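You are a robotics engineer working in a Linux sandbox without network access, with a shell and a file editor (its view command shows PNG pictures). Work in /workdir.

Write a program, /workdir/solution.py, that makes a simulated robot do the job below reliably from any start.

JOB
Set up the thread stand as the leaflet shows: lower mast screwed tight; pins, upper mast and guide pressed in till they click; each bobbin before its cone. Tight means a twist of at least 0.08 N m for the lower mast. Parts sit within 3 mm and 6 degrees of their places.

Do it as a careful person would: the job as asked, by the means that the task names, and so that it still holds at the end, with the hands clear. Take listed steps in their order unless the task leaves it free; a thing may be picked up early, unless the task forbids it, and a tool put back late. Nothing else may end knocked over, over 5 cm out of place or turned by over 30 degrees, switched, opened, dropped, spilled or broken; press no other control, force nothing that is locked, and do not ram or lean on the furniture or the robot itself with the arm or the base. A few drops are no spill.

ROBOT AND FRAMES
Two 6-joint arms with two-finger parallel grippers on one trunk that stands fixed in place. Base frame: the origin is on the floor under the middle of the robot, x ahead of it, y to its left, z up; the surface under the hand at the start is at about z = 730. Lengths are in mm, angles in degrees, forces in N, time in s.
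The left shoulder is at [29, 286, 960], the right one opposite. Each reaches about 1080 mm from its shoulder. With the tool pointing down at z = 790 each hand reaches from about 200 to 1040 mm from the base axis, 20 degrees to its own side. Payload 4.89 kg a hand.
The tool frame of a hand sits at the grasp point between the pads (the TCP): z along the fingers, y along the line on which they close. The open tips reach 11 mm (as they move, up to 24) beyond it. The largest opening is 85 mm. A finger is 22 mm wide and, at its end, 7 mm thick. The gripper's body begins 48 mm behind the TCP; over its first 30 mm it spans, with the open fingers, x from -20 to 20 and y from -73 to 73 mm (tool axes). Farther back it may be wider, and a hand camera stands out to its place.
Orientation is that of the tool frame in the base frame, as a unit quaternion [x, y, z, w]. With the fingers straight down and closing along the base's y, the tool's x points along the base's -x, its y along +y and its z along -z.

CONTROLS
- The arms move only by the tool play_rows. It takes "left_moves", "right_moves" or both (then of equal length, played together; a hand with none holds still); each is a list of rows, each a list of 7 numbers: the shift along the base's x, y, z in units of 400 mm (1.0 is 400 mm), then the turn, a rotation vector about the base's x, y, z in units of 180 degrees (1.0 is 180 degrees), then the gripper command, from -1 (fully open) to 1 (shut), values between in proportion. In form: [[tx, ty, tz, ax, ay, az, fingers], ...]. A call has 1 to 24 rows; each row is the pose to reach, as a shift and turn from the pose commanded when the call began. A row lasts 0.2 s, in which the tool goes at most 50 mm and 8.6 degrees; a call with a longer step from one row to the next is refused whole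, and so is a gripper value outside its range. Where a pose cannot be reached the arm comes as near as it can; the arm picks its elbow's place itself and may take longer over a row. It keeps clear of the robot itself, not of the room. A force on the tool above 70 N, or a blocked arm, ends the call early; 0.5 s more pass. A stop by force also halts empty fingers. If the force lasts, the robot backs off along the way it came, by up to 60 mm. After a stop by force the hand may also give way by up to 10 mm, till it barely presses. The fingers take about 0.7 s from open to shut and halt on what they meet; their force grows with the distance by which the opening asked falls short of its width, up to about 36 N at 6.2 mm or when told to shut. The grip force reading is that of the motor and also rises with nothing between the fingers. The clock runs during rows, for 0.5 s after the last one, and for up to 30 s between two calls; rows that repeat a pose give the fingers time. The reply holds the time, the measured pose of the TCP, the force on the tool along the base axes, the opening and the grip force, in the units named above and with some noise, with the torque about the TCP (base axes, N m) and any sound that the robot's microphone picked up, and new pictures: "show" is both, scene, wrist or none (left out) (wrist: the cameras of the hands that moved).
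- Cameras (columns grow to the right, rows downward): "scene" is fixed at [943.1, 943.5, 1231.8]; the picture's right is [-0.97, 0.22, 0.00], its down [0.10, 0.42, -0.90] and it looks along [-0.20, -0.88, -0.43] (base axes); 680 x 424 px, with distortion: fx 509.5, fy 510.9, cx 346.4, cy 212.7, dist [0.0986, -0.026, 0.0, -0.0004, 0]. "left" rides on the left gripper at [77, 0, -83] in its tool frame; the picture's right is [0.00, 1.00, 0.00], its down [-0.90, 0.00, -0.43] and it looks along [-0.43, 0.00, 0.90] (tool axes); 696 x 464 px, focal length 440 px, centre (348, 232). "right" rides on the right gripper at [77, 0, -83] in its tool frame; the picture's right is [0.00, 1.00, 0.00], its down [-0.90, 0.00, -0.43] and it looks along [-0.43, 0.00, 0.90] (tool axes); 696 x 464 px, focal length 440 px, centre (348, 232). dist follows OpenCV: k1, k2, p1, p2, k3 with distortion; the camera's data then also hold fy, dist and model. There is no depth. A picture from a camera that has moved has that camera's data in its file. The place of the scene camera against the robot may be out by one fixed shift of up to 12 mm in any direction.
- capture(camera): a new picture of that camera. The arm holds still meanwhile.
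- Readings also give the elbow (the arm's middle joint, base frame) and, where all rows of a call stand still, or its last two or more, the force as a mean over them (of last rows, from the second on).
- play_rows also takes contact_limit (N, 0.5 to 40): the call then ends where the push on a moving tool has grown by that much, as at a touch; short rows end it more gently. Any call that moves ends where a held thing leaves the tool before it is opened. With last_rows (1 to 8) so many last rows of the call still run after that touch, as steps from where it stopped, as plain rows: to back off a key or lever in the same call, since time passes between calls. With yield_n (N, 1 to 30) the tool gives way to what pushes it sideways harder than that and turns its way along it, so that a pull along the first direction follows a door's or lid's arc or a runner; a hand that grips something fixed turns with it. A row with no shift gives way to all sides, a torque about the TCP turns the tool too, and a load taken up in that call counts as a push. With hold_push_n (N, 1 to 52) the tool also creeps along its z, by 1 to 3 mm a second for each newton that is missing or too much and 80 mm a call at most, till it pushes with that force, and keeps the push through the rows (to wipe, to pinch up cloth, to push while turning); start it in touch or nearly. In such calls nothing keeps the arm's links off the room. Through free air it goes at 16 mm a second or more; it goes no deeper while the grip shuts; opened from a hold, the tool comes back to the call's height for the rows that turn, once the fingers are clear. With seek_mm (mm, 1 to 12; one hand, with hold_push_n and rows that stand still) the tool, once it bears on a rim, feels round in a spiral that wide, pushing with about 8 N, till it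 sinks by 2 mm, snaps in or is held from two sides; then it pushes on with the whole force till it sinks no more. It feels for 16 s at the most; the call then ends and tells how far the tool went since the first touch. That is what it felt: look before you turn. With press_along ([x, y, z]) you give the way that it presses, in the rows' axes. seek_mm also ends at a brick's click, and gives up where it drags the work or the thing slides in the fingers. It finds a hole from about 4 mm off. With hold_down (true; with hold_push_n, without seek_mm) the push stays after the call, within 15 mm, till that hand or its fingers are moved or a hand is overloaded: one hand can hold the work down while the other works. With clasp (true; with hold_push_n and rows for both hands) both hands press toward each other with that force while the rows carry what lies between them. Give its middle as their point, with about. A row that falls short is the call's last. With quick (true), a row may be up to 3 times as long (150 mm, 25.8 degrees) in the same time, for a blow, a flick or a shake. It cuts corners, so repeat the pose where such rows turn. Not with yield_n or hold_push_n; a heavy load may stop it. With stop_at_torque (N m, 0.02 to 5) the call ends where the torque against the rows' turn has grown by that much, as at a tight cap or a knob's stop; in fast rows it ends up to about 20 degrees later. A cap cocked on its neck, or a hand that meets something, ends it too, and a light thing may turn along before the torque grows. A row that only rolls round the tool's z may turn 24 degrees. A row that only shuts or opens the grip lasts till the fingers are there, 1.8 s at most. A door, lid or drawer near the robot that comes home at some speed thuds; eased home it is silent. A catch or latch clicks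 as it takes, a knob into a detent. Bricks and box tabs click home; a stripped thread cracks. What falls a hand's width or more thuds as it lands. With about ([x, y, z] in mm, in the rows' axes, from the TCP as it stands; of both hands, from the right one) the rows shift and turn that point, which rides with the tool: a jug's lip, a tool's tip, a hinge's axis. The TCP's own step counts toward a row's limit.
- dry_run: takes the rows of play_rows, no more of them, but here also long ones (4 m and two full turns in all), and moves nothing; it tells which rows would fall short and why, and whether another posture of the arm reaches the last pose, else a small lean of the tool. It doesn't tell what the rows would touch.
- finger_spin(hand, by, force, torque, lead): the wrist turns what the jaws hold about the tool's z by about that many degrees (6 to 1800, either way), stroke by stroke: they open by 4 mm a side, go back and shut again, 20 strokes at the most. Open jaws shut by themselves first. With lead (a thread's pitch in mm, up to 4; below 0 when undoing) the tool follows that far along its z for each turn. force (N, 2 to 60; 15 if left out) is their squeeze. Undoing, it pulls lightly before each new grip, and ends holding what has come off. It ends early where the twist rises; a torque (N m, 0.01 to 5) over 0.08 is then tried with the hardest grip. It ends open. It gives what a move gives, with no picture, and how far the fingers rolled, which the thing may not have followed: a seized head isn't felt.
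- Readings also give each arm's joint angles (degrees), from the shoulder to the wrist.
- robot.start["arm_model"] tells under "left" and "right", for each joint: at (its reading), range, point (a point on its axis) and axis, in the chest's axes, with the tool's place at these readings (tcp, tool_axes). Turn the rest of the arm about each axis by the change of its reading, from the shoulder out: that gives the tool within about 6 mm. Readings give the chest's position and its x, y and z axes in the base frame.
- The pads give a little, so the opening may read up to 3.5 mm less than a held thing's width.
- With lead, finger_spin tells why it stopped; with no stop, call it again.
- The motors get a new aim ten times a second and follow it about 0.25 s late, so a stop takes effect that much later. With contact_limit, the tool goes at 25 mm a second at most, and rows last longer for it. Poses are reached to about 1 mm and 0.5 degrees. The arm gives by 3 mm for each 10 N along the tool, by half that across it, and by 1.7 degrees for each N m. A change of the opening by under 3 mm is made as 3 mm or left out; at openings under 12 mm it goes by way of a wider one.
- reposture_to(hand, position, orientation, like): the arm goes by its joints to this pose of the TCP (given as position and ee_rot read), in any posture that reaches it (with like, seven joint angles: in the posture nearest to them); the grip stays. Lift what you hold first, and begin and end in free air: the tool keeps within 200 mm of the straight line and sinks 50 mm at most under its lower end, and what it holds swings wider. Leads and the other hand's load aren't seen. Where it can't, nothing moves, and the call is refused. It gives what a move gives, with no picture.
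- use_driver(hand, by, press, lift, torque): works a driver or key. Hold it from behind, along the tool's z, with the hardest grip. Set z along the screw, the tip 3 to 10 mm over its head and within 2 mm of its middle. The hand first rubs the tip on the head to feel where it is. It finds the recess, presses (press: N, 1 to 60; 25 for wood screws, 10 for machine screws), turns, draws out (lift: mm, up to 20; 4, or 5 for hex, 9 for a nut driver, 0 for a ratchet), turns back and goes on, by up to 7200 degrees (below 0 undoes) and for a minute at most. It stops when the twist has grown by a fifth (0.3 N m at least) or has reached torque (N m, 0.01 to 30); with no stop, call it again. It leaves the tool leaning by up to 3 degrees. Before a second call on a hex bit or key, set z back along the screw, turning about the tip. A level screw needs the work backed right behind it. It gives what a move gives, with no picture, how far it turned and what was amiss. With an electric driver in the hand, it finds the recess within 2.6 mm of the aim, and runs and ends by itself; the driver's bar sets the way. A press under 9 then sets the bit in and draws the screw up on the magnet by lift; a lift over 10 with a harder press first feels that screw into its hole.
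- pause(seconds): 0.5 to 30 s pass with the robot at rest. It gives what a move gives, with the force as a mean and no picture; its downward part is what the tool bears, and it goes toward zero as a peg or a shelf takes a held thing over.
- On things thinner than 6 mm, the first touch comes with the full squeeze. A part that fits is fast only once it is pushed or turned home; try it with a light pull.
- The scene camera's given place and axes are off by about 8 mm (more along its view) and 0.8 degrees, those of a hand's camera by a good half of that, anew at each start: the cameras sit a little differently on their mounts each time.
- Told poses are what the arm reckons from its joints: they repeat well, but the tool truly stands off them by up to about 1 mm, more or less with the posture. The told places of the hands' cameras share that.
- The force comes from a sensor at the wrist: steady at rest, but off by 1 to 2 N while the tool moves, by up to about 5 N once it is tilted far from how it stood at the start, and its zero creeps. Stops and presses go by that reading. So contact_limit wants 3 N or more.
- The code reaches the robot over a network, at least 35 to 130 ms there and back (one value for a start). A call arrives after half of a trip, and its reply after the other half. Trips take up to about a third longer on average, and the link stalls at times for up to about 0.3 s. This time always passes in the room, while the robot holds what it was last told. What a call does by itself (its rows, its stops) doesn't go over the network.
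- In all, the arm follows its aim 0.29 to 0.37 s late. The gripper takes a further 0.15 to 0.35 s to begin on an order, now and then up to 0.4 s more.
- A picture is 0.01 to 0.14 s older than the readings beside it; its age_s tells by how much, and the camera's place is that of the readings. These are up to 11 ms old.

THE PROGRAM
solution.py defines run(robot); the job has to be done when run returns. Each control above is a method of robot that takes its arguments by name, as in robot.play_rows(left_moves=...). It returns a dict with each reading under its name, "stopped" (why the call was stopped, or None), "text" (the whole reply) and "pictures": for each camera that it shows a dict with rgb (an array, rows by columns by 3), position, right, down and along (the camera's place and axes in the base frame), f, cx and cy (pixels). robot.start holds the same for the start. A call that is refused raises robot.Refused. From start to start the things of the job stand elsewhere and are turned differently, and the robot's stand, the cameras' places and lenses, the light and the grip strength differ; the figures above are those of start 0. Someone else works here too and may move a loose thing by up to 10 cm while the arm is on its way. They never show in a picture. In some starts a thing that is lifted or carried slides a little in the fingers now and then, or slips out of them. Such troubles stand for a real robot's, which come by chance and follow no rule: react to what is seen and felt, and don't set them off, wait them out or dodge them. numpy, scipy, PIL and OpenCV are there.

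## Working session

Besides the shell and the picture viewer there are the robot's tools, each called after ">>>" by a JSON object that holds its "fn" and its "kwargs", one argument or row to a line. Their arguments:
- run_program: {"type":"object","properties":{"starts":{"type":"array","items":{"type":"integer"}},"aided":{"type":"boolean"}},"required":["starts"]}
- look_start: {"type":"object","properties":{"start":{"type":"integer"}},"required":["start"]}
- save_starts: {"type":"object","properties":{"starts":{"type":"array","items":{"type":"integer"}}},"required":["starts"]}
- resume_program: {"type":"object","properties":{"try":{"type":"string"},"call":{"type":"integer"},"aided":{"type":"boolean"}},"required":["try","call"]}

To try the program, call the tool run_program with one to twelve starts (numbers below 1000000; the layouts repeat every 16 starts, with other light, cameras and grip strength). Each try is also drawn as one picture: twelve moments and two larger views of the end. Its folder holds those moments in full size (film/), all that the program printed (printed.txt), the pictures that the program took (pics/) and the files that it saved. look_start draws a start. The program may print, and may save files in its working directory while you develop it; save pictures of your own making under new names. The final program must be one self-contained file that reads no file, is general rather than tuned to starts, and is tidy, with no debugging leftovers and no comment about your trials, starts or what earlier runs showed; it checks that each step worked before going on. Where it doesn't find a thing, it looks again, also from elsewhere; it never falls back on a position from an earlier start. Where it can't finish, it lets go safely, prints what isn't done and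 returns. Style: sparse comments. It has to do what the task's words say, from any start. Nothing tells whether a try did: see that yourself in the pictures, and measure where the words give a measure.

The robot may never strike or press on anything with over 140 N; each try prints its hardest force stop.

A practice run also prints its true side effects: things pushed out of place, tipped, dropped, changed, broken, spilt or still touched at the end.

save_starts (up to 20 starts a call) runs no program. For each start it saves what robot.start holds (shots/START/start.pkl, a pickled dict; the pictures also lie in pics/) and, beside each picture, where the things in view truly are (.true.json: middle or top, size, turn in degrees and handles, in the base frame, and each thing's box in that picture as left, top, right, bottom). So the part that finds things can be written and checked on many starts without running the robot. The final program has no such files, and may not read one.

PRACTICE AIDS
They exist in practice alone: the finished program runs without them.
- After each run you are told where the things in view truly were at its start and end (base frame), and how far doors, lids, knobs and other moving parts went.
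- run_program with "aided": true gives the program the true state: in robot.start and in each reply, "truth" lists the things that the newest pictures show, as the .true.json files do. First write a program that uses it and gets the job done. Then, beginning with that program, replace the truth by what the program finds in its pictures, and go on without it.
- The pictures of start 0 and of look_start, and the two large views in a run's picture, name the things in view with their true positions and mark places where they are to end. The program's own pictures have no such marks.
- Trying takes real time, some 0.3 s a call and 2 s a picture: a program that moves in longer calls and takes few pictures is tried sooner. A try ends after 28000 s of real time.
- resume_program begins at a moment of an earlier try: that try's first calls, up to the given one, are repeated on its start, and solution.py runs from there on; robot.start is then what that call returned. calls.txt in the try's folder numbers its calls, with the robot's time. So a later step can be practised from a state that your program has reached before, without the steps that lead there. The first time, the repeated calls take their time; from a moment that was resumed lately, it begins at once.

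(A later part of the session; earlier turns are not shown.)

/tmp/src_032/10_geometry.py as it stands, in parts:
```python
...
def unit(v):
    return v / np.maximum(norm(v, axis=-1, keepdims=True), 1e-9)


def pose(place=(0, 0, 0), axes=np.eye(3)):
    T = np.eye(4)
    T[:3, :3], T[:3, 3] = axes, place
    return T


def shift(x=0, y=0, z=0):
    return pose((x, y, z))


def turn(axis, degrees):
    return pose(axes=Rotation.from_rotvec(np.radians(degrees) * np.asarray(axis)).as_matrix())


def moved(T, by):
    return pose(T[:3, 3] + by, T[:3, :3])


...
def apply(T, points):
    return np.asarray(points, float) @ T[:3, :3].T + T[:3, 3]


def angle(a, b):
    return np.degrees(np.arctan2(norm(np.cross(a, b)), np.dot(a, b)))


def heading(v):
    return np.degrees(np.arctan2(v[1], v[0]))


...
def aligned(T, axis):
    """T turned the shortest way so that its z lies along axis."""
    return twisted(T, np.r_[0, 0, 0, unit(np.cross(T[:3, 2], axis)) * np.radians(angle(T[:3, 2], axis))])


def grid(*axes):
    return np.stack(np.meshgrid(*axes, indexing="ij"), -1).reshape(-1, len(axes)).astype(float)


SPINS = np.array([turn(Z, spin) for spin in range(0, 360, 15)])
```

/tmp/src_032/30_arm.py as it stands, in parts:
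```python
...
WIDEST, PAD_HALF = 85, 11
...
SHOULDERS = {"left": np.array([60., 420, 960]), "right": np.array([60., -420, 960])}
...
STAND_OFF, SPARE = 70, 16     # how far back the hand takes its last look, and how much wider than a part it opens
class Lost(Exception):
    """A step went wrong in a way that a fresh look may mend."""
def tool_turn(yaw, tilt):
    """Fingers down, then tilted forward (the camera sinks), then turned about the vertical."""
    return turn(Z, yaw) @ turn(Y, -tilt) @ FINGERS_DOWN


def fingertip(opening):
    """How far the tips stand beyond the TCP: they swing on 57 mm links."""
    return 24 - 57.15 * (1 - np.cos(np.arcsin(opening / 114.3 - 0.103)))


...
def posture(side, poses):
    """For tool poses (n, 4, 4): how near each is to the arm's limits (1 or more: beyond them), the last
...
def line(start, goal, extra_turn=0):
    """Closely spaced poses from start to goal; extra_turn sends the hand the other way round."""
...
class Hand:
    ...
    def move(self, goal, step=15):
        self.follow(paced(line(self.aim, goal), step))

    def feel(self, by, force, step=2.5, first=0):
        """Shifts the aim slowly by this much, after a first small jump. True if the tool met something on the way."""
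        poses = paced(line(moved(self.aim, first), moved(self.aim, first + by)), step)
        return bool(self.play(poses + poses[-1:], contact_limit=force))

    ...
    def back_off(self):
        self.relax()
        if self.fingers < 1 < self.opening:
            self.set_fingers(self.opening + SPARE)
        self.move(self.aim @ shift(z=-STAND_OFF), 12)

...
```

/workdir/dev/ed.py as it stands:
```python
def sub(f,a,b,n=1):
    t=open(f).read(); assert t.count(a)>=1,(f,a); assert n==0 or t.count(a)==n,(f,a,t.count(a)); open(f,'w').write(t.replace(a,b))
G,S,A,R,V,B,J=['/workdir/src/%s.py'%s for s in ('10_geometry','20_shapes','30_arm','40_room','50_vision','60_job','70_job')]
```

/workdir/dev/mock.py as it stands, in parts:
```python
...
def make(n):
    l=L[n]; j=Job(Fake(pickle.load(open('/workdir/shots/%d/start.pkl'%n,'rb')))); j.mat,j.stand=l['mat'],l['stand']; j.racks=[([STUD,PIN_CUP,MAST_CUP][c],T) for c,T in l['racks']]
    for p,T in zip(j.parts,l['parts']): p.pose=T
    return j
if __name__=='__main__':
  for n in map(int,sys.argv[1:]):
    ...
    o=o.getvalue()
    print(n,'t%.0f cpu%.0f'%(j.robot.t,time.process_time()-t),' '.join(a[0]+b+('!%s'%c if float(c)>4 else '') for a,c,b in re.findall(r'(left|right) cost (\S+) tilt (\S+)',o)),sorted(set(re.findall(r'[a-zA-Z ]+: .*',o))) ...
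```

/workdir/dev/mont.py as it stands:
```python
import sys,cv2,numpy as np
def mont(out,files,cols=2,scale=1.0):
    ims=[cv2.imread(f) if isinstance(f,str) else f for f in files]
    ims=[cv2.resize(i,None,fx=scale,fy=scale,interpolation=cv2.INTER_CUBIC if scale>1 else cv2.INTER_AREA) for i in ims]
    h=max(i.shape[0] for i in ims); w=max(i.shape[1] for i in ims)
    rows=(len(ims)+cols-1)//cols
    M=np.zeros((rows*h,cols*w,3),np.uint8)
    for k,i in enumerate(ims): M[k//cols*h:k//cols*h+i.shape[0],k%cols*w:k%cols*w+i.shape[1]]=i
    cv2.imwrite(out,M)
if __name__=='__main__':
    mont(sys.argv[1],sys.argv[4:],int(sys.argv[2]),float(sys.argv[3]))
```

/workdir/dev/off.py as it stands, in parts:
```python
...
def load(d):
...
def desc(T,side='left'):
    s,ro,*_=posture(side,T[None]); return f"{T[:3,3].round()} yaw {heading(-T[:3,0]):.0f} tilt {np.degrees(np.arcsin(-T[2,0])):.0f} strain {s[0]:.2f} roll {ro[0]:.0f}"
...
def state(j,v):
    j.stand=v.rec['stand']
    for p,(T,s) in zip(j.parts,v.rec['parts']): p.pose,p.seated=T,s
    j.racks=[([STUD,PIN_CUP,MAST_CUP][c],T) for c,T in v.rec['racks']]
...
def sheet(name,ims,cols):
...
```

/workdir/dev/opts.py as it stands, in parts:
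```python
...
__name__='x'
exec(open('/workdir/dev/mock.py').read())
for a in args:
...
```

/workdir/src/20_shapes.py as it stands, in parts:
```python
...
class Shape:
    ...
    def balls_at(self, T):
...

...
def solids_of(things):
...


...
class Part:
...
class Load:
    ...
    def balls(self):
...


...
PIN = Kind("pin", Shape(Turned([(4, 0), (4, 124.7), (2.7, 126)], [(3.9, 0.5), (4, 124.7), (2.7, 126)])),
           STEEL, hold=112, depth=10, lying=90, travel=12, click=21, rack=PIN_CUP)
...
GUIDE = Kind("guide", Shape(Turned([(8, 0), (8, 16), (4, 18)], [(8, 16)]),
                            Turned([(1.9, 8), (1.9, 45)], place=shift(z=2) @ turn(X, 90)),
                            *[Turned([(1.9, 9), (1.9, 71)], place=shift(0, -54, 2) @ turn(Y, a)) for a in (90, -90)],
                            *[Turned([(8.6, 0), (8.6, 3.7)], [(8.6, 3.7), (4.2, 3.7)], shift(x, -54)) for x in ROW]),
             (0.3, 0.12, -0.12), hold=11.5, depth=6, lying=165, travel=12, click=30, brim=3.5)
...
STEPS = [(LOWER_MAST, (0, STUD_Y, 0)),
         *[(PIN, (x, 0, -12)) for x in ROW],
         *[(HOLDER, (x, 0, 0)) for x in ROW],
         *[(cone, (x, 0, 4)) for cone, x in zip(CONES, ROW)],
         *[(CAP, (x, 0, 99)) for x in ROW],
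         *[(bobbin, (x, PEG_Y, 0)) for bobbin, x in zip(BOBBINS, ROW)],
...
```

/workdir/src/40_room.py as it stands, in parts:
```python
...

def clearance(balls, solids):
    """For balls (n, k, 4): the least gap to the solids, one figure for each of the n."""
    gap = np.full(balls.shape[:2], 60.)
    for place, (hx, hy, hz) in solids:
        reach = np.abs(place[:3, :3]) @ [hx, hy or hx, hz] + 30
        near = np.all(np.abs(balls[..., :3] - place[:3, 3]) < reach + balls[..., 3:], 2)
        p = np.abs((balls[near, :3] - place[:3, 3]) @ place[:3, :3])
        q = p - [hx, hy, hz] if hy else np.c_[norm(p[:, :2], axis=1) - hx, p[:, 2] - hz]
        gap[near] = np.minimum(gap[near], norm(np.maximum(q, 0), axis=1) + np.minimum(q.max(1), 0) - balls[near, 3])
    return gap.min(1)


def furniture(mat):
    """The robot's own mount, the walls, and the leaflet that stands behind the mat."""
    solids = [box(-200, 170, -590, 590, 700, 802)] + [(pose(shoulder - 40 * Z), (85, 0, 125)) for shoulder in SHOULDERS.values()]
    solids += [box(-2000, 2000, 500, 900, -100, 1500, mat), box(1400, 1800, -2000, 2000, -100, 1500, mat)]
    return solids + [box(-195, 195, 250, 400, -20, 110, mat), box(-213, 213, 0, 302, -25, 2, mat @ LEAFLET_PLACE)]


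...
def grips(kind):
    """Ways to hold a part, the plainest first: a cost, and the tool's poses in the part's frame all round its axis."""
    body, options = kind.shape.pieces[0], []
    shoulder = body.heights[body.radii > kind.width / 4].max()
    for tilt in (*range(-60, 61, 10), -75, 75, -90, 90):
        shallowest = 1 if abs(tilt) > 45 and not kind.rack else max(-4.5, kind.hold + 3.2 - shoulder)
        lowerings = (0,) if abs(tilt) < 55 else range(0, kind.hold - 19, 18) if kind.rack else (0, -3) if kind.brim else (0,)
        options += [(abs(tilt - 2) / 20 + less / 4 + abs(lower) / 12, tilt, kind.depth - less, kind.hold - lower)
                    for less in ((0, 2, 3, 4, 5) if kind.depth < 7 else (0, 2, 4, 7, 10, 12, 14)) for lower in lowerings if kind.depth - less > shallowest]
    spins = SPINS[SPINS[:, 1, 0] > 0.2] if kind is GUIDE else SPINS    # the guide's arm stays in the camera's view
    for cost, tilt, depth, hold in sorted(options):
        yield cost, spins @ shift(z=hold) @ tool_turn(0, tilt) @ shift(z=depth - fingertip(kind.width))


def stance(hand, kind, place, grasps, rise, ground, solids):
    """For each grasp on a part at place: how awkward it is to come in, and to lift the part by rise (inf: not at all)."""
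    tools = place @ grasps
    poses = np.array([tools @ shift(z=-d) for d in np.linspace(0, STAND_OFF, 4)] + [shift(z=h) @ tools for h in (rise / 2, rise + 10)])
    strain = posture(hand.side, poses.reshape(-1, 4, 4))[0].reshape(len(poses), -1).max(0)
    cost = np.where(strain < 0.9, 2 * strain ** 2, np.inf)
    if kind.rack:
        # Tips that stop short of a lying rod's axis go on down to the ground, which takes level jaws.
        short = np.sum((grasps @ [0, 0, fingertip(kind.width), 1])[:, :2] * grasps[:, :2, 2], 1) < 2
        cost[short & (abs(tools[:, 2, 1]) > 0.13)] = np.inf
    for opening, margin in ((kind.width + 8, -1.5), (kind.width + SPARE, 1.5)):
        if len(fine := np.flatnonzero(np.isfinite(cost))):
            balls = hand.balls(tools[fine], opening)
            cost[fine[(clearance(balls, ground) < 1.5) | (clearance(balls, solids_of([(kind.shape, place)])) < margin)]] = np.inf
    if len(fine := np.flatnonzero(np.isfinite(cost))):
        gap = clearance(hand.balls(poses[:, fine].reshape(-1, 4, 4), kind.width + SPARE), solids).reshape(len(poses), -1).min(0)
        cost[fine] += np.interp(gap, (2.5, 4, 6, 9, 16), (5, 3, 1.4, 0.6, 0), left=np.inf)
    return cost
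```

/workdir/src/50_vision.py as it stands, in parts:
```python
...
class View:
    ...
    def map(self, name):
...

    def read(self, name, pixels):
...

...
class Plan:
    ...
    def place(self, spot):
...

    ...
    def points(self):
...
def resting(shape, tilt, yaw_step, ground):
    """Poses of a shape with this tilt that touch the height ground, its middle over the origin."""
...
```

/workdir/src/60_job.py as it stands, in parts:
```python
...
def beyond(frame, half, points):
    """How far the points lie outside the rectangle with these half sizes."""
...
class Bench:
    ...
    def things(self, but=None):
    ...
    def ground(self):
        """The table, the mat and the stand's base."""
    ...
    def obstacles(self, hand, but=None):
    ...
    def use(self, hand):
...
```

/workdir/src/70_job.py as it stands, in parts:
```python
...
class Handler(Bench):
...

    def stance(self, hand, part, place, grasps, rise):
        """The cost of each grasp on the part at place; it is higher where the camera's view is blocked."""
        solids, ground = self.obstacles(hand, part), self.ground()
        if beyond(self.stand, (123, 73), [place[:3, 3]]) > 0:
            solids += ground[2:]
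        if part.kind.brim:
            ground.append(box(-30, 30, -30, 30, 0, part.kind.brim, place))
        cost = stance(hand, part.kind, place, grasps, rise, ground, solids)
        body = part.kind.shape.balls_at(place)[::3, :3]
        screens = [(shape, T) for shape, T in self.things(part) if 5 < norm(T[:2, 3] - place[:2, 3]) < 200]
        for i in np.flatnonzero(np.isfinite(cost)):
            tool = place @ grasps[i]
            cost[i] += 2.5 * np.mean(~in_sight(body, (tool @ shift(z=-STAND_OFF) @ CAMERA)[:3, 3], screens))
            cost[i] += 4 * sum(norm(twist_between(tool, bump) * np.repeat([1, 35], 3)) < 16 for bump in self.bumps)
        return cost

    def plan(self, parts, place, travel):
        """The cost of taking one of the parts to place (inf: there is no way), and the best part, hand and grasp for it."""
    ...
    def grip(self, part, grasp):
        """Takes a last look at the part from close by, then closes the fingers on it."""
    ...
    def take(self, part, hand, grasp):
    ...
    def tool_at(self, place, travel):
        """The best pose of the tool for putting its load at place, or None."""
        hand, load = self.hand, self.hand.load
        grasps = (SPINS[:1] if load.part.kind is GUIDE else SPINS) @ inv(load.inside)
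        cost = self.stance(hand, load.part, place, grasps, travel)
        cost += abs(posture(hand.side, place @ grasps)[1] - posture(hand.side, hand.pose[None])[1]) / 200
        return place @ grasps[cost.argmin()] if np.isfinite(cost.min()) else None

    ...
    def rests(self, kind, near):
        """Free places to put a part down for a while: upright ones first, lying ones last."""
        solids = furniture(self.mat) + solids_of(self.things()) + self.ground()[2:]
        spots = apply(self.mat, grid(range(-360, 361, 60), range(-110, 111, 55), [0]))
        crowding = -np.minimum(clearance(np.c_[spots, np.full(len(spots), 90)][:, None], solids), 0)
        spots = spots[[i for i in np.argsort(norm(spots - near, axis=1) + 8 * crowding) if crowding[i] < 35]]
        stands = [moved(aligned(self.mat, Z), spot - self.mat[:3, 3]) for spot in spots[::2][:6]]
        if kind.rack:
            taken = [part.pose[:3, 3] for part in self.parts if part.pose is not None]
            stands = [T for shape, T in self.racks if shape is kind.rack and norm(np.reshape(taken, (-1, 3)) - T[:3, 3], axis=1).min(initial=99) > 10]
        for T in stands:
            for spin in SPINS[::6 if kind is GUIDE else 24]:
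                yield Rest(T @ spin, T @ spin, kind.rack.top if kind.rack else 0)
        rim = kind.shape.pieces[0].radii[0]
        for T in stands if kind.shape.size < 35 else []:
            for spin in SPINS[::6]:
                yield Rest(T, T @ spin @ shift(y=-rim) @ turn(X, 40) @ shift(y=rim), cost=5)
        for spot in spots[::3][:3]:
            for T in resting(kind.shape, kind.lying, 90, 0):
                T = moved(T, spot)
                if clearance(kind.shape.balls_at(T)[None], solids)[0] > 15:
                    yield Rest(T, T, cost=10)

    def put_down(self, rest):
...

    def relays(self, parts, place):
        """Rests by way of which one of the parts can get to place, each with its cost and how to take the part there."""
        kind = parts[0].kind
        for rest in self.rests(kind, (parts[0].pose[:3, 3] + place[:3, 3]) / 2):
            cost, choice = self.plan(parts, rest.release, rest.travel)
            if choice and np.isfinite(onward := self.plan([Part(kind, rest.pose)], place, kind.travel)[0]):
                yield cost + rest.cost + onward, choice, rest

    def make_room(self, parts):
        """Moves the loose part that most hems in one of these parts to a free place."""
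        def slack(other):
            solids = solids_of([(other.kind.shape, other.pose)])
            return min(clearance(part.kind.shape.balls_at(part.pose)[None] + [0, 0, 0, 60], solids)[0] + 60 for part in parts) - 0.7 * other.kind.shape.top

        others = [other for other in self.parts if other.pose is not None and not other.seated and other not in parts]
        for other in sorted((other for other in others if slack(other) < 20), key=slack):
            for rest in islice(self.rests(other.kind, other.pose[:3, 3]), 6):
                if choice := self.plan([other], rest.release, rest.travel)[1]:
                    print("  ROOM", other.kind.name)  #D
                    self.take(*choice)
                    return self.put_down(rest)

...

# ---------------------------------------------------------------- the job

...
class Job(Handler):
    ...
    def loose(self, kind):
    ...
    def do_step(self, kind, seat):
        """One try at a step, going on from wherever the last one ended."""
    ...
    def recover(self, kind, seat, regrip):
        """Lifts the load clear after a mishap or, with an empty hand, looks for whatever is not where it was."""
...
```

```bash
cd /workdir && cat > /tmp/c.py <<'E'
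exec(open('/workdir/dev/off.py').read())
for s in sys.argv[1:]:
    j,V,r=load('runs/032_start%s'%s); parts,k=pickle.load(open('/tmp/st%s.pkl'%s,'rb')); state(j,V[k]); j.hand.load=None
    for p,(T,st) in zip(j.parts,parts): p.pose,p.seated=T,st
    pin=[p for p in j.loose(PIN) if p.pose[2,2]<.5]; place=j.stand@shift(80,0,-12)
    t=time.process_time(); c,ch=j.plan(pin,place,12); print(s,c,ch and desc(pin[0].pose@ch[2]),round(time.process_time()-t))
    if not ch:
        print([ (round(c,1),) for c,_,_ in islice(j.relays(pin,place),3)],round(time.process_time()-t))
    for o in j.parts:
        if o.pose is not None and not o.seated and o not in pin:
            sl=clearance(PIN.shape.balls_at(pin[0].pose)[None]+[0,0,0,60],solids_of([(o.kind.shape,o.pose)]))[0]+60-.7*o.kind.shape.top
            if sl<20:
                print(o.kind.name,round(sl),[(apply(inv(j.mat),re.pose[:3,3]).round().tolist(),round(j.plan([o],re.release,re.travel)[0],1)) for re in islice(j.rests(o.kind,o.pose[:3,3]),6)])
E
export OMP_NUM_THREADS=1; python3 /tmp/c.py 117 > /tmp/o1 2>&1 & python3 /tmp/c.py 120 119 116; wait; cat /tmp/o1
```

```text
120 inf None 2
[] 16
cone holder -24 [([-360.0, -110.0, 0.0], np.float64(0.9)), ([-120.0, 110.0, 0.0], np.float64(0.9)), ([360.0, 110.0, 0.0], np.float64(0.9)), ([-360.0, -110.0, 0.0], np.float64(0.9)), ([-360.0, -110.0, 0.0], np.float64(0.9)), ([-360.0, -110.0, 0.0], np.float64(1.7))]
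cream cone -64 [([-360.0, -110.0, 0.0], np.float64(1.7)), ([-120.0, 110.0, 0.0], np.float64(1.7)), ([360.0, 110.0, 0.0], np.float64(1.7)), ([-402.0, -152.0, 29.0], np.float64(3.3)), ([-318.0, -152.0, 29.0], inf), ([-318.0, -68.0, 29.0], np.float64(2.2))]
teal cone 0 [([-360.0, -110.0, 0.0], np.float64(0.5)), ([-360.0, -55.0, 0.0], np.float64(0.5)), ([360.0, 110.0, 0.0], np.float64(0.5)), ([-402.0, -152.0, 29.0], np.float64(3.2)), ([-318.0, -152.0, 29.0], inf), ([-318.0, -68.0, 29.0], np.float64(2.2))]
119 10.721871242354002 [580. 649. 768.] yaw -19 tilt -15 strain 0.00 roll -50 1
teal cone -4 [([-360.0, -0.0, 0.0], np.float64(0.1)), ([-360.0, -55.0, 0.0], np.float64(0.1)), ([-360.0, -110.0, 0.0], np.float64(0.1)), ([-360.0, 55.0, 0.0], np.float64(0.1)), ([-419.0, 0.0, 29.0], np.float64(3.0)), ([-360.0, -59.0, 29.0], np.float64(3.8))]
116 inf None 2
[(np.float64(27.8),), (np.float64(31.7),), (np.float64(27.9),)] 12
pin 5 [([-194.0, 114.0, -0.0], np.float64(0.1)), ([170.0, 55.0, 4.0], inf), ([240.0, -15.0, 4.0], np.float64(9.4)), ([310.0, 55.0, 4.0], np.float64(6.4)), ([240.0, 125.0, 4.0], np.float64(13.8)), ([290.0, -55.0, 4.0], np.float64(6.4))]
cone holder 9 [([-120.0, 110.0, -0.0], np.float64(0.1)), ([180.0, -110.0, -0.0], np.float64(1.2)), ([180.0, -0.0, -0.0], np.float64(0.3)), ([360.0, -55.0, -0.0], np.float64(0.3)), ([-120.0, 110.0, -0.0], np.float64(0.2)), ([-120.0, 110.0, -0.0], np.float64(0.1))]
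teal cone -64 [([-120.0, 110.0, -0.0], np.float64(0.1)), ([180.0, -0.0, -0.0], np.float64(0.3)), ([180.0, -55.0, -0.0], np.float64(0.6)), ([360.0, -55.0, -0.0], np.float64(0.3)), ([-61.0, 110.0, 29.0], inf), ([181.0, 55.0, 29.0], np.float64(9.9))]
117 6.769727975470044 [924. 283. 767.] yaw 86 tilt -30 strain 0.32 roll 77 1
cone holder -12 []
teal cone -59 []
```

```bash
cd /workdir && cat > /tmp/e.py <<'E'
exec(open('/workdir/dev/ed.py').read())
sub(J,'''        spots = apply(self.mat, grid(range(-360, 361, 60), range(-110, 111, 55), [0]))
        crowding = -np.minimum(clearance(np.c_[spots, np.full(len(spots), 90)][:, None], solids), 0)
        spots = spots[[i for i in np.argsort(norm(spots - near, axis=1) + 8 * crowding) if crowding[i] < 35]]
        stands = [moved(aligned(self.mat, Z), spot - self.mat[:3, 3]) for spot in spots[::2][:6]]
''','''        points, spots = apply(self.mat, grid(range(-380, 381, 20), range(-120, 121, 20), [0])), []
        room = 90 + np.minimum(clearance(np.c_[points, np.full(len(points), 90)][:, None], solids), 0)
        for i in np.argsort(norm(points - near, axis=1) - 8 * room):
            if room[i] > 40 and len(spots) < 6 and all(norm(points[i] - spot) > 90 for spot in spots + [near]):
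                spots.append(points[i])
        stands = [moved(aligned(self.mat, Z), spot - self.mat[:3, 3]) for spot in spots]
''')
sub(J,'''for spot in spots[::3][:3]:''','''for spot in spots[:4]:''')
E
python3 /tmp/e.py; cat > dev/mock2.py <<'E'
"""mock2.py seed n step... : lays that step's part on its side at random places and mocks the step with retries"""
exec(open('/workdir/dev/mock.py').read().replace("__name__=='__main__'","0"))
seed,reps=int(sys.argv[1]),int(sys.argv[2])
def scene(step,rep):
    rng=np.random.default_rng([seed,step,rep]); n=int(rng.integers(16)); j=make(n)
    for p,(k,s) in list(zip(j.parts,STEPS))[:step]: p.pose,p.seated=j.stand@shift(*s),True
    kind,seat=STEPS[step]; p=j.parts[step]; home=apply(inv(j.mat),p.pose[:3,3])*[1,1,0]; p.pose=None
    solids=solids_of(j.things())+furniture(j.mat)
    while p.pose is None:
        at=home+rng.uniform()**1.5*(apply(inv(j.mat)@j.stand,seat)-home)*[1,1,0]+rng.normal(0,30,3)*[1,1,0]; w=apply(j.mat,at)
        on=beyond(j.stand,(123,73),[w])[0]<0; ground=16 if on else 0 if abs(at[0])<430 and abs(at[1])<165 else -8.5
        T=moved(resting(kind.shape,kind.lying if kind is not GUIDE else 0,15,ground)[rng.integers(24)],w)
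        gap=lambda T:min(clearance(kind.shape.balls_at(T)[None],solids)[0],clearance(kind.shape.balls_at(moved(T,3*Z))[None],j.ground())[0]-.5)
        if gap(T)>0:
            d=turn(Z,rng.uniform(0,360))[:3,0]
            for _ in range(int(rng.uniform(0,30)) if ground==0 else 0):
                if gap(moved(T,2*d))>0 and beyond(j.mat,(430,165),[apply(T,kind.shape.middle)+2*d])[0]<0: T=moved(T,2*d)
            p.pose=T
    j.missing=lambda:[]; loose=j.loose; j.loose=lambda k:[q for q in loose(k) if k is not kind or q is p]
    return n,j,p,seat
if __name__=='__main__':
  for step in map(int,sys.argv[3:]):
    for rep in range(reps):
        n,j,p,seat=scene(step,rep); kind=p.kind
        o=io.StringIO(); t=time.process_time(); at=apply(inv(j.mat),apply(p.pose,kind.shape.middle)).round(); yaw=heading((inv(j.mat)@p.pose)[:3,2])
        with contextlib.redirect_stdout(o):
            j.use(j.hands[0]); last=None
            for a in range(5):
                try:
                    if a: j.recover(kind,shift(*seat),a%3==0)
                    j.do_step(kind,shift(*seat)); break
                except Lost as e:
                    print('\nlost:',e)
                    state=pickle.dumps([q.pose for q in j.parts])
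                    if state==last and not j.hand.load: break
                    last=state
        o=o.getvalue()
        print('ok  ' if p.seated else 'FAIL',step,rep,'L%d'%n,kind.name,at,round(yaw),'cpu%.0f'%(time.process_time()-t),' '.join(a[0]+b for a,c,b in re.findall(r'(left|right) cost (\S+) tilt (\S+)',o)),' '.join(re.findall('ROOM|NUDGE',o)),sorted(set(re.findall(r'lost: (.*)',o))),flush=True)
E
export OMP_NUM_THREADS=1; timeout 560 python3 dev/mock2.py 1 8 0 2 8 > /tmp/o1 2>&1 & timeout 560 python3 dev/mock2.py 1 8 5 11 14 16; wait; cat /tmp/o1
```

```text
ok   5 0 L13 cone holder [-165.  -89.   19.] 180 cpu19 l75 l-30  []
ok   5 1 L2 cone holder [-198.  -80.   19.] 165 cpu53 l75 l20  []
FAIL 5 2 L15 cone holder [-232.  252.   10.] 75 cpu40   ['there was no way to take it']
FAIL 5 3 L10 cone holder [-21.  -7.  35.] -90 cpu91   ['there was no way to take it']
FAIL 5 4 L6 cone holder [-151.  -12.   19.] -30 cpu126 l0 l0 l0 l0 l0 ROOM ROOM ROOM ROOM ROOM ['there was no way to take it']
FAIL 5 5 L4 cone holder [-121.  -48.   35.] 30 cpu86 l0 l0 ROOM ROOM ['there was no way to take it']
ok   5 6 L14 cone holder [-287.  -89.   19.] -45 cpu51 l-75 l20  []
ok   5 7 L8 cone holder [-274.   24.   19.] -150 cpu16 l90 l30  []
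FAIL 11 0 L14 cap [181. -90.  11.] -45 cpu51 l0 r-75 ROOM ['no free way for the right hand', 'there was no way to take it']
ok   0 0 L7 lower mast [29. -6. 28.] -180 cpu2 l50  []
ok   0 1 L15 lower mast [280. 100.  12.] 90 cpu2 l60  []
ok   0 2 L8 lower mast [15. 22. 28.] 90 cpu4 r-75  []
ok   0 3 L15 lower mast [82. 72. 12.] 105 cpu3 l75  []
ok   0 4 L2 lower mast [230.  88.  12.] 15 cpu4 l-75  []
FAIL 0 5 L2 lower mast [244. 126.  12.] 0 cpu17 l90  ["it can't be put there with this grip", 'there is nowhere to put it down']
ok   0 6 L13 lower mast [173.  62.  12.] -30 cpu2 l50  []
ok   0 7 L0 lower mast [143.  92.  12.] -180 cpu2 l60  []
FAIL 2 0 L10 pin [-160.   50.    4.] 60 cpu13 l90  ["it can't be put there with this grip", 'there is nowhere to put it down']
FAIL 2 1 L10 pin [-242.  157.    4.] 15 cpu63 l40 l40 l40 l40 l40 ROOM ROOM ROOM ROOM ROOM ['there was no way to take it']
ok   2 2 L12 pin [-68.  33.  20.] 15 cpu8 l-75 l0  ["it can't be put there with this grip"]
FAIL 2 3 L15 pin [  8. -34.  20.] 135 cpu14 l90  ["it can't be put there with this grip", 'there is nowhere to put it down']
ok   2 4 L7 pin [ -5. -19.  20.] 15 cpu8 l60  []
FAIL 2 5 L3 pin [-91.  37.  20.] -16 cpu38 l90  ["it can't be put there with this grip", 'there is nowhere to put it down']
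ok   2 6 L3 pin [-115.    6.   20.] -121 cpu3 l75  []
ok   2 7 L15 pin [-139.   93.    4.] 90 cpu3 l75  []
ok   8 0 L0 cream cone [-276. -134.   22.] 15 cpu4 l50  []
ok   8 1 L4 cream cone [-310.  -25.   22.] -180 cpu2 l40  []
ok   8 2 L15 cream cone [-401.  104.   22.] 75 cpu7 l-50  []
FAIL 8 3 L8 cream cone [-364.   50.   22.] 90 cpu15   ['there was no way to take it']
FAIL 8 4 L8 cream cone [-345.   19.   22.] 150 cpu37 l10 l0 l0 ROOM ROOM ROOM ['there was no way to take it']
ok   8 5 L13 cream cone [ -56. -149.   22.] -15 cpu2 l40  []
ok   8 6 L6 cream cone [-318.   -6.   22.] -60 cpu5 l40  []
ok   8 7 L8 cream cone [-365.   11.   22.] -90 cpu3 l40  []
```

```bash
cd /workdir && python3 - <<'E'
exec(open('/workdir/dev/ed.py').read())
sub('dev/mock.py','''TRIES=2
''','''_feel=Hand.feel
def _feel2(h,by,force,*a,**k):
    if force==4 and abs(norm(by)-9)<1e-6:
        f=np.linspace(0,1,19); g=clearance(h.balls(np.array([moved(h.aim,x*by) for x in f])),h.job.ground()); by=by*f[max(np.sum(g>0)-1,0)]
    return _feel(h,by,force,*a,**k)
Hand.feel=_feel2
TRIES=2
''')
sub('dev/mock.py','''    return j
''','''    for h in j.hands: h.job=j
    return j
''')
E
cat > dev/why.py <<'E'
"""why.py seed step:rep ... : draws the scene from above and counts the ways to take the part"""
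import sys
args=sys.argv[2:]; sys.argv=[sys.argv[0],sys.argv[1],'1']
exec(open('/workdir/dev/mock2.py').read().replace("__name__=='__main__':\n  for step","0:\n  for step"))
ims=[]
for a in args:
    step,rep=map(int,a.split(':')); n,j,p,seat=scene(step,rep); j.hand=j.hands[0]; c=apply(inv(j.mat),apply(p.pose,p.kind.shape.middle))
    im=np.full((400,400,3),255,np.uint8); px=lambda w:tuple(int(x) for x in (apply(inv(j.mat),w)-c)[:2]*[1,-1]+200)
    for F,(x,y) in ((j.mat,(430,165)),(j.stand,(123,73))): cv2.polylines(im,[np.array([px(apply(F,[sx*x,sy*y,0])) for sx,sy in ((1,1),(1,-1),(-1,-1),(-1,1))])],True,(0,0,0))
    cv2.line(im,px(apply(j.mat,[-213,171,0])),px(apply(j.mat,[213,171,0])),(0,150,0),2)
    for sh,T in j.things():
        for b in sh.balls_at(T): cv2.circle(im,px(b[:3]),3,(0,0,255) if T is p.pose else (int(max(0,200-2*(b[2]-738))),)*3,-1)
    cv2.line(im,(200,200),px(SHOULDERS['left']),(255,0,0)); cv2.putText(im,'%s L%d %s'%(a,n,p.kind.name),(5,15),0,.5,(0,0,0)); ims.append(im)
    for h in j.hands:
        ways={}
        for cost,g in grips(p.kind):
            t=round(np.degrees(np.arcsin(np.clip(-g[0,2,0],-1,1)))); k=j.stance(h,p,p.pose,g,25).min()
            if np.isfinite(k): ways[t]=round(min(ways.get(t,99),float(k)),1)
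        print(a,p.kind.name,h.side,ways)
sheet('a.png',ims,4)
E
export OMP_NUM_THREADS=1; timeout 560 python3 dev/mock2.py 1 8 0 2 > /tmp/o1 2>&1 & python3 dev/why.py 1 5:2 5:3 5:4 5:5 11:0 2:1 8:3 8:4; wait; cat /tmp/o1
```

```text
5:2 cone holder left {}
5:2 cone holder right {}
5:3 cone holder left {}
5:3 cone holder right {}
5:4 cone holder left {}
5:4 cone holder right {}
5:5 cone holder left {}
5:5 cone holder right {}
11:0 cap left {}
11:0 cap right {}
2:1 pin left {}
2:1 pin right {}
8:3 cream cone left {}
8:3 cream cone right {}
8:4 cream cone left {}
8:4 cream cone right {}
ok   0 0 L7 lower mast [29. -6. 28.] -180 cpu2 l50  []
ok   0 1 L15 lower mast [280. 100.  12.] 90 cpu2 l60  []
ok   0 2 L8 lower mast [15. 22. 28.] 90 cpu4 r-75  []
ok   0 3 L15 lower mast [82. 72. 12.] 105 cpu3 l75  []
ok   0 4 L2 lower mast [230.  88.  12.] 15 cpu4 l-75  []
FAIL 0 5 L2 lower mast [244. 126.  12.] 0 cpu16 l90  ["it can't be put there with this grip", 'there is nowhere to put it down']
ok   0 6 L13 lower mast [173.  62.  12.] -30 cpu2 l50  []
ok   0 7 L0 lower mast [143.  92.  12.] -180 cpu2 l60  []
FAIL 2 0 L10 pin [-160.   50.    4.] 60 cpu13 l90  ["it can't be put there with this grip", 'there is nowhere to put it down']
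FAIL 2 1 L10 pin [-242.  157.    4.] 15 cpu60 l40 l40 l40 l40 l40 ROOM ROOM ROOM ROOM ROOM ['there was no way to take it']
ok   2 2 L12 pin [-68.  33.  20.] 15 cpu8 l-75  []
FAIL 2 3 L15 pin [  8. -34.  20.] 135 cpu12 l90  ["it can't be put there with this grip", 'there is nowhere to put it down']
ok   2 4 L7 pin [ -5. -19.  20.] 15 cpu5 l60  []
FAIL 2 5 L3 pin [-91.  37.  20.] -16 cpu31 l90  ["it can't be put there with this grip", 'there is nowhere to put it down']
ok   2 6 L3 pin [-115.    6.   20.] -121 cpu3 l75  []
ok   2 7 L15 pin [-139.   93.    4.] 90 cpu3 l75  []
```

View /workdir/pics/a.png

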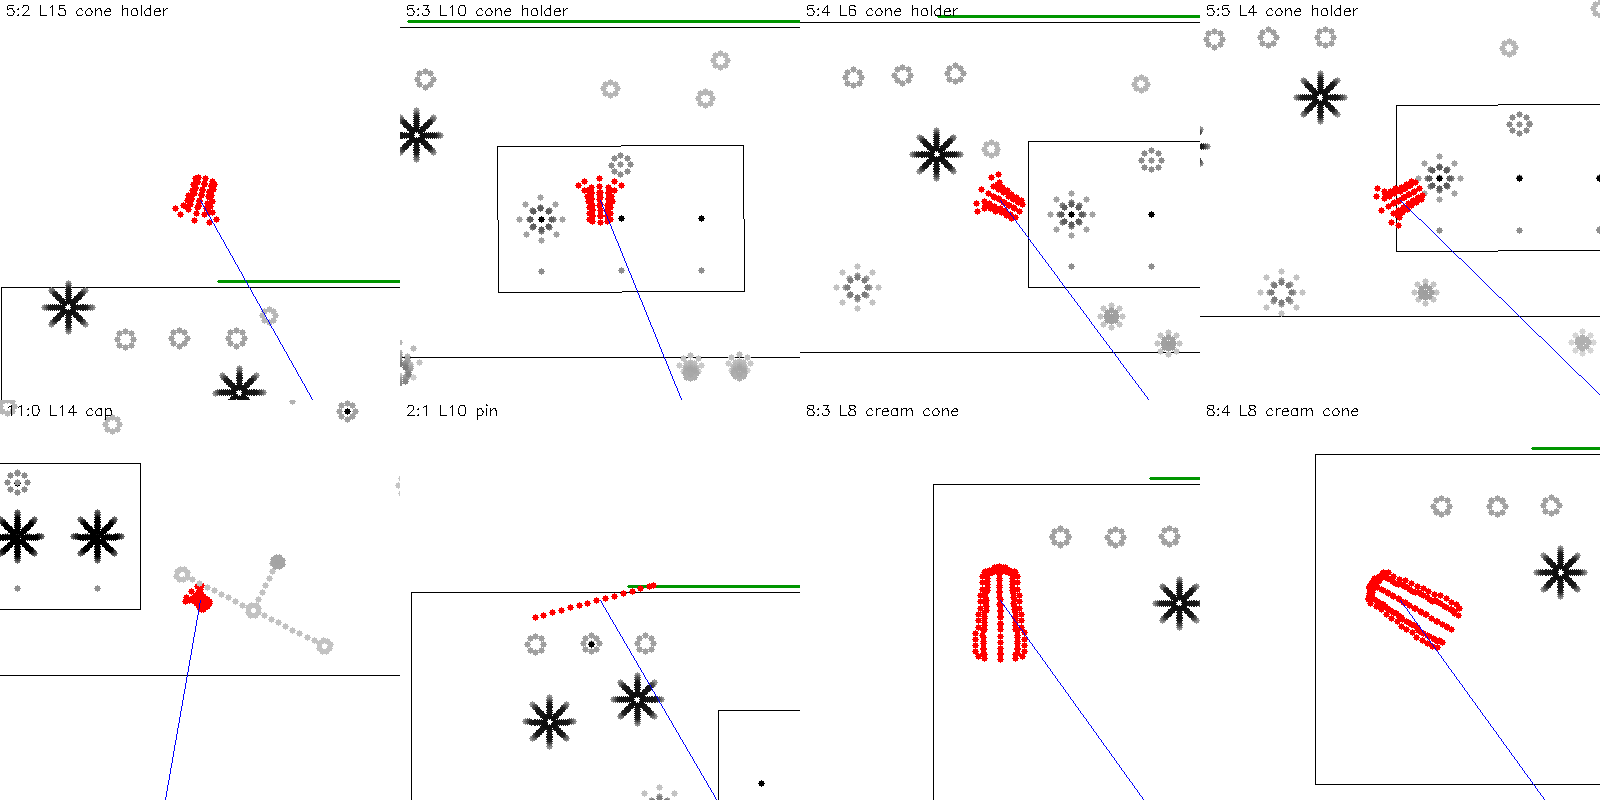

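```bash
cd /workdir && cat > /tmp/e.py <<'E'
exec(open('/workdir/dev/ed.py').read())
sub(R,'''    for tilt in (*range(-60, 61, 10), -75, 75, -90, 90):''','''    for tilt in (*range(-60, 61, 10), *range(75, 136, 15), *range(-75, -136, -15)):''')
t=open(R).read(); a=t.index('def stance(')
open(R,'w').write(t[:a]+'''def stance(hand, kind, place, grasps, rise, ground, solids, held):
    """For each grasp on a part at place: how awkward it is to come in, and to lift the part by rise (inf: not at all).
    A grip that is already made may use up the margins that were left in planning it."""
    tools = place @ grasps
    poses = np.array([tools @ shift(z=-d) for d in np.linspace(0, STAND_OFF, 4)] + [shift(z=h) @ tools for h in (rise / 2, rise + 10)])
    strain = posture(hand.side, poses.reshape(-1, 4, 4))[0].reshape(len(poses), -1).max(0)
    cost = np.where(strain < (0.97 if held else 0.9), 2 * strain ** 2, np.inf)
    if kind.rack and not held:
        # Tips that stop short of a lying rod's axis go on down to the ground, which takes level jaws.
        short = np.sum((grasps @ [0, 0, fingertip(kind.width), 1])[:, :2] * grasps[:, :2, 2], 1) < 2
        cost[short & (abs(tools[:, 2, 1]) > 0.13)] = np.inf
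    own = [] if held else solids_of([(kind.shape, place)])
    for opening, margin in ((kind.width + 8, -1.5), (kind.width + SPARE, 1.5)):
        if len(fine := np.flatnonzero(np.isfinite(cost))):
            balls = hand.balls(tools[fine], opening)
            cost[fine] += np.interp(clearance(balls, ground), (-2 if held else 1.4, 1.5), (8, 0), left=np.inf)
            cost[fine[clearance(balls, own) < margin]] = np.inf
    if len(fine := np.flatnonzero(np.isfinite(cost))):
        gap = clearance(hand.balls(poses[:, fine].reshape(-1, 4, 4), kind.width + SPARE), solids).reshape(len(poses), -1).min(0)
        cost[fine] += np.interp(gap, (0.5 if held else 2.4, 2.5, 4, 6, 9, 16), (9, 5, 3, 1.4, 0.6, 0), left=np.inf)
    return cost


''')
sub(J,'''    def stance(self, hand, part, place, grasps, rise):''','''    def stance(self, hand, part, place, grasps, rise, held=False):''')
sub(J,'''grasps, rise, ground, solids)''','''grasps, rise, ground, solids, held)''')
sub(J,'''        cost = self.stance(hand, load.part, place, grasps, travel)''','''        cost = self.stance(hand, load.part, place, grasps, travel, held=True)''')
t=open(J).read(); a=t.index('    def make_room('); b=t.index('# ---------------------------------------------------------------- the job')
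open(J,'w').write(t[:a]+'''    def can_take(self, part, without=()):
        """Could the part be lifted at all, were these other parts out of the way?"""
        parts, self.parts = self.parts, [other for other in self.parts if other not in without]
        choice = self.plan([part], part.pose, 0)[1]
        self.parts = parts
        return choice is not None

    def set_aside(self, part):
        """Moves the part to a free place. False if there is no way."""
        for rest in self.rests(part.kind, part.pose[:3, 3]) if self.can_take(part) else ():
            if choice := self.plan([part], rest.release, rest.travel)[1]:
                print("  ASIDE", part.kind.name)  #D
                self.take(*choice)
                self.put_down(rest)
                return True
        return False

    def make_room(self, part):
        """Sets aside a loose part that hems this one in. False if that would not help."""
        def slack(other):
            solids = solids_of([(other.kind.shape, other.pose)])
            return clearance(part.kind.shape.balls_at(part.pose)[None] + [0, 0, 0, 60], solids)[0] + 60 - 0.7 * other.kind.shape.top

        others = [other for other in self.parts if other.pose is not None and not other.seated and other is not part]
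        near = sorted((other for other in others if slack(other) < 30), key=slack)[:3]
        for group in [[other] for other in near] + [near]:
            if self.can_take(part, without=group) and any(self.set_aside(other) for other in group):
                return True
        return False

    def outlets(self, part):
        """Level shifts that bring the part unhindered to where the hands get at it better, the best first."""
        shape, solids = part.kind.shape, furniture(self.mat) + solids_of(self.things(part))
        shifts = np.vstack([length * SPINS[:, :3, 0] for length in (0, 35, 70, 110)])[len(SPINS) - 1:]
        gaps = [clearance(shape.balls_at(moved(part.pose, 3 * Z)) + np.c_[f * shifts, 0 * shifts[:, 0]][:, None], solids + self.ground())
                for f in np.linspace(0, 1, 12)]
        ends = apply(part.pose, shape.middle) + shifts
        room = sum(np.minimum(clearance(np.c_[ends + height * Z, np.full(len(ends), radius)][:, None], solids + self.ground()[2:]), 0)
                   for height, radius in ((0, 45), (100, 100)))
        reach = np.min([norm(ends - shoulder, axis=1) for shoulder in SHOULDERS.values()], 0)
        worth = room - 0.5 * np.maximum(reach - 850, 0) - np.maximum(beyond(self.mat, (400, 135), ends), 0) - 0.05 * norm(shifts, axis=1)
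        return [shifts[i] for i in np.argsort(-worth) if i and worth[i] > worth[0] - 10 and np.min(gaps, 0)[i] > min(gaps[0][0] - 1.5, 0)]

    def shoves(self, part):
        """Ways to push the part along the ground with shut fingers: the hand, its first pose and its shift."""
        balls = part.kind.shape.balls_at(part.pose)
        turns = np.array([tool_turn(yaw, tilt) @ shift(z=-fingertip(0)) for tilt in (0, 15, 30, 45) for yaw in range(0, 360, 30)])
        turns[:, 2, 3] += np.min(balls[:, 2] - balls[:, 3]) + 2 + PAD_HALF * abs(turns[:, 2, 0])
        for by in self.outlets(part):
            for along in (0, 0.4, -0.4, 0.75, -0.75):
                point = apply(part.pose, part.kind.shape.middle + along * part.kind.shape.size * Z) * [1, 1, 0]
                met = balls[abs(np.cross(balls[:, :3] - point, unit(by))[:, 2]) < PAD_HALF + 3]
                starts = shift(*point - unit(by) * (np.max((point - met[:, :3]) @ unit(by), initial=0) + PAD_HALF + 8)) @ turns
                push = by + 8 * unit(by)
                poses = np.concatenate([starts @ shift(z=-d) for d in (STAND_OFF, 35, 0)] + [shift(*f * push) @ starts for f in (0.33, 0.67, 1)])
                for hand in self.hands:
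                    hand_at = hand.balls(poses, 0)
                    fine = (posture(hand.side, poses)[0] < 0.9) & (clearance(hand_at, self.obstacles(hand, part)) > 3)
                    fine &= clearance(hand_at, self.ground()) > 0.5
                    fine[:3 * len(turns)] &= clearance(hand_at[:3 * len(turns)], solids_of([(part.kind.shape, part.pose)])) > 2
                    for start in starts[fine.reshape(-1, len(turns)).all(0)][:1]:
                        yield hand, start, push

    def shove(self, part):
        """Pushes the part some way towards more room; it then has to be found anew."""
        for hand, start, push in islice(self.shoves(part), 1):
            print("  SHOVE", part.kind.name, hand.side, push.round(), round(angle(start[:3, 2], -Z)))  #D
            self.use(hand)
            hand.fingers = 0
            self.travel(start @ shift(z=-STAND_OFF))
            if not hand.feel(STAND_OFF * start[:3, 2], 5, 5):
                hand.feel(push, 5, 4)
                hand.move(moved(hand.pose, -5 * unit(push)))
            part.pose = None
            hand.back_off()

    def fetch(self, parts, place):
        """Takes up one of the parts so that it can go to place, if need be by way of a rest and a new grip."""
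        part, travel = parts[0], parts[0].kind.travel
        _, choice = self.plan(parts, place, travel)
        if not choice and self.can_take(part) and (relays := list(islice(self.relays(part, place), 3))):
            _, choice, rest = min(relays, key=lambda relay: relay[0])
            self.take(*choice)
            self.put_down(rest)
            _, choice = self.plan(parts, place, travel)
        if not choice:
            if not (self.set_aside(part) or self.make_room(part)):
                self.shove(part)
            raise Lost("there was no way to take it as it lay")
        self.take(*choice)


'''+t[b:])
sub(J,'''    def relays(self, parts, place):
        """Rests by way of which one of the parts can get to place, each with its cost and how to take the part there."""
        kind = parts[0].kind
        for rest in self.rests(kind, (parts[0].pose[:3, 3] + place[:3, 3]) / 2):
            cost, choice = self.plan(parts, rest.release, rest.travel)
            if choice and np.isfinite(onward := self.plan([Part(kind, rest.pose)], place, kind.travel)[0]):
''','''    def relays(self, part, place):
        """Rests by way of which the part can get to place, each with its cost and how to take the part there."""
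        for rest in self.rests(part.kind, (part.pose[:3, 3] + place[:3, 3]) / 2):
            cost, choice = self.plan([part], rest.release, rest.travel)
            if choice and np.isfinite(onward := self.plan([Part(part.kind, rest.pose)], place, part.kind.travel)[0]):
''')
sub('dev/mock2.py',"'ROOM|NUDGE'","'ASIDE \\w+|SHOVE.*'")
sub('dev/mock2.py',"    return n,j,p,seat","""    shove=j.shove
    def shove2(q):
        T=q.pose; s=next(j.shoves(q),None); shove(q)
        if s:
            T=moved(T,s[2]-8*unit(s[2]))
            while clearance(q.kind.shape.balls_at(moved(T,-Z))[None],j.ground())[0]>-.5: T=moved(T,-Z)
            q.pose=T
    j.shove=shove2
    return n,j,p,seat""")
E
python3 /tmp/e.py; export OMP_NUM_THREADS=1; timeout 570 python3 dev/mock2.py 1 8 0 2 8 > /tmp/o1 2>&1 & timeout 570 python3 dev/mock2.py 1 8 5 11 14 16; wait; cat /tmp/o1
```

```text
ok   5 0 L13 cone holder [-165.  -89.   19.] 180 cpu37 l75 l-30  []
ok   5 1 L2 cone holder [-198.  -80.   19.] 165 cpu70 l75 l20  []
FAIL 5 2 L15 cone holder [-232.  252.   10.] 75 cpu250   ['there was no way to take it as it lay']
FAIL 5 3 L10 cone holder [-21.  -7.  35.] -90 cpu114   ['there was no way to take it as it lay']
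/workdir/dev/mock2.py:46: SyntaxWarning: invalid escape sequence '\w'
  print('ok  ' if p.seated else 'FAIL',step,rep,'L%d'%n,kind.name,at,round(yaw),'cpu%.0f'%(time.process_time()-t),' '.join(a[0]+b for a,c,b in re.findall(r'(left|right) cost (\S+) tilt (\S+)',o)),' '.join(re.findall('ASIDE \w+|SHOVE.*',o)),sorted(set(re.findall(r'lost: (.*)',o))),flush=True)
ok   0 0 L7 lower mast [29. -6. 28.] -180 cpu3 l50  []
ok   0 1 L15 lower mast [280. 100.  12.] 90 cpu4 l60  []
ok   0 2 L8 lower mast [15. 22. 28.] 90 cpu11 r-75  []
ok   0 3 L15 lower mast [82. 72. 12.] 105 cpu7 l75  []
ok   0 4 L2 lower mast [230.  88.  12.] 15 cpu7 l-75  []
ok   0 5 L2 lower mast [244. 126.  12.] 0 cpu45 l75 l30  []
ok   0 6 L13 lower mast [173.  62.  12.] -30 cpu3 l50  []
ok   0 7 L0 lower mast [143.  92.  12.] -180 cpu3 l60  []
FAIL 2 0 L10 pin [-160.   50.    4.] 60 cpu201 l90 l90 l90 l90 l90 l90 l90 l90 l90 l90 ASIDE pin ASIDE pin ASIDE pin ASIDE pin ASIDE pin ['there was no way to take it as it lay']
FAIL 2 1 L10 pin [-242.  157.    4.] 15 cpu177  SHOVE pin left [30. 30.  0.] 30 ['there was no way to take it as it lay']
ok   2 2 L12 pin [-68.  33.  20.] 15 cpu9 l-75  []
ok   2 3 L15 pin [  8. -34.  20.] 135 cpu29 l90 l-90  []
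ok   2 4 L7 pin [ -5. -19.  20.] 15 cpu6 l60  []/workdir/dev/mock2.py:46: SyntaxWarning: invalid escape sequence '\w'
  print('ok  ' if p.seated else 'FAIL',step,rep,'L%d'%n,kind.name,at,round(yaw),'cpu%.0f'%(time.process_time()-t),' '.join(a[0]+b for a,c,b in re.findall(r'(left|right) cost (\S+) tilt (\S+)',o)),' '.join(re.findall('ASIDE \w+|SHOVE.*',o)),sorted(set(re.findall(r'lost: (.*)',o))),flush=True)
```

```bash
cd /workdir && sed -i "s/re.findall('ASIDE/re.findall(r'ASIDE/" dev/mock2.py && cat > /tmp/p.py <<'E'
import sys; sys.argv=['x','1','1']
exec(open('/workdir/dev/mock2.py').read().replace("__name__=='__main__':\n  for step","0:\n  for step"))
import cProfile,pstats
n,j,p,seat=scene(5,1); j.hand=j.hands[0]
pr=cProfile.Profile(); pr.enable()
j.do_step(p.kind,shift(*seat))
pr.disable(); pstats.Stats(pr).sort_stats('tottime').print_stats(14)
E
OMP_NUM_THREADS=1 python3 /tmp/p.py | cut -c1-150
```

```text
plan cone holder left cost 0 tilt 75 tip 27.9 close 1.00 [0. 0. 0.] 0.0 grip 26.4/26.4 0N
  left -4.0 0plan cone holder left cost 0 tilt 20 tip 33.8 close 1.00 [0. 0. 0.] 0.0 grip 26.4/26.4 0N
  sunk 8.0 [0. 0.]  left -4.1 0  OK t 60
         23427545 function calls (23427537 primitive calls) in 98.925 seconds

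   Ordered by: internal time
   List reduced from 313 to 14 due to restriction <14>

   ncalls  tottime  percall  cumtime  percall filename:lineno(function)
     5603   43.440    0.008   73.196    0.013 sol:501(clearance)
   631557   24.730    0.000   24.730    0.000 {method 'reduce' of 'numpy.ufunc' objects}
     5878    2.645    0.000    2.645    0.000 {built-in method numpy._core._multiarray_umath.c_einsum}
    11362    1.904    0.000    6.326    0.001 sol:351(posture)
     5878    0.771    0.000   13.348    0.002 sol:477(balls)
```

```bash
cd /workdir && cat > /tmp/e.py <<'E'
exec(open('/workdir/dev/ed.py').read())
t=open(R).read(); a=t.index('def clearance('); b=t.index('def furniture(')
open(R,'w').write(t[:a]+'''def clearance(balls, solids):
    """For balls (n, k, 4): the least gap to the solids, one figure for each of the n; 30 stands for any wider gap too."""
    gap = np.full(balls.shape[:2], 30.)
    lows, highs = balls.min(0), balls.max(0)
    middles, spans = (lows + highs)[:, :3].T / 2, (highs - lows)[:, :3].T / 2 + highs[:, 3] + 30
    for place, (hx, hy, hz) in solids:
        reach = abs(place[:3, :3]) @ [hx, hy or hx, hz]
        near = np.flatnonzero(np.all(abs(middles - place[:3, 3:]) < spans + reach[:, None], 0))
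        if len(near):
            x, y, z = abs(np.moveaxis((balls[:, near, :3] - place[:3, 3]) @ place[:3, :3], 2, 0))
            q = np.array([x - hx, y - hy, z - hz] if hy else [np.sqrt(x * x + y * y) - hx, z - hz])
            gap[:, near] = np.minimum(gap[:, near], norm(np.maximum(q, 0), axis=0) + np.minimum(q.max(0), 0) - balls[:, near, 3])
    return gap.min(1)


'''+t[b:])
E
python3 /tmp/e.py; OMP_NUM_THREADS=1 python3 /tmp/p.py | cut -c1-150 | head -18
```

```text
plan cone holder left cost 0 tilt 75 tip 27.9 close 1.00 [0. 0. 0.] 0.0 grip 26.4/26.4 0N
  left -4.0 0plan cone holder left cost 0 tilt 20 tip 33.8 close 1.00 [0. 0. 0.] 0.0 grip 26.4/26.4 0N
  sunk 8.0 [0. 0.]  left -4.1 0  OK t 60
         22014727 function calls (22014719 primitive calls) in 32.089 seconds

   Ordered by: internal time
   List reduced from 313 to 14 due to restriction <14>

   ncalls  tottime  percall  cumtime  percall filename:lineno(function)
     5603    5.640    0.001    9.202    0.002 sol:501(clearance)
     5878    2.318    0.000    2.318    0.000 {built-in method numpy._core._multiarray_umath.c_einsum}
    11362    1.712    0.000    5.738    0.001 sol:351(posture)
   398424    1.413    0.000    1.413    0.000 {method 'reduce' of 'numpy.ufunc' objects}
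```

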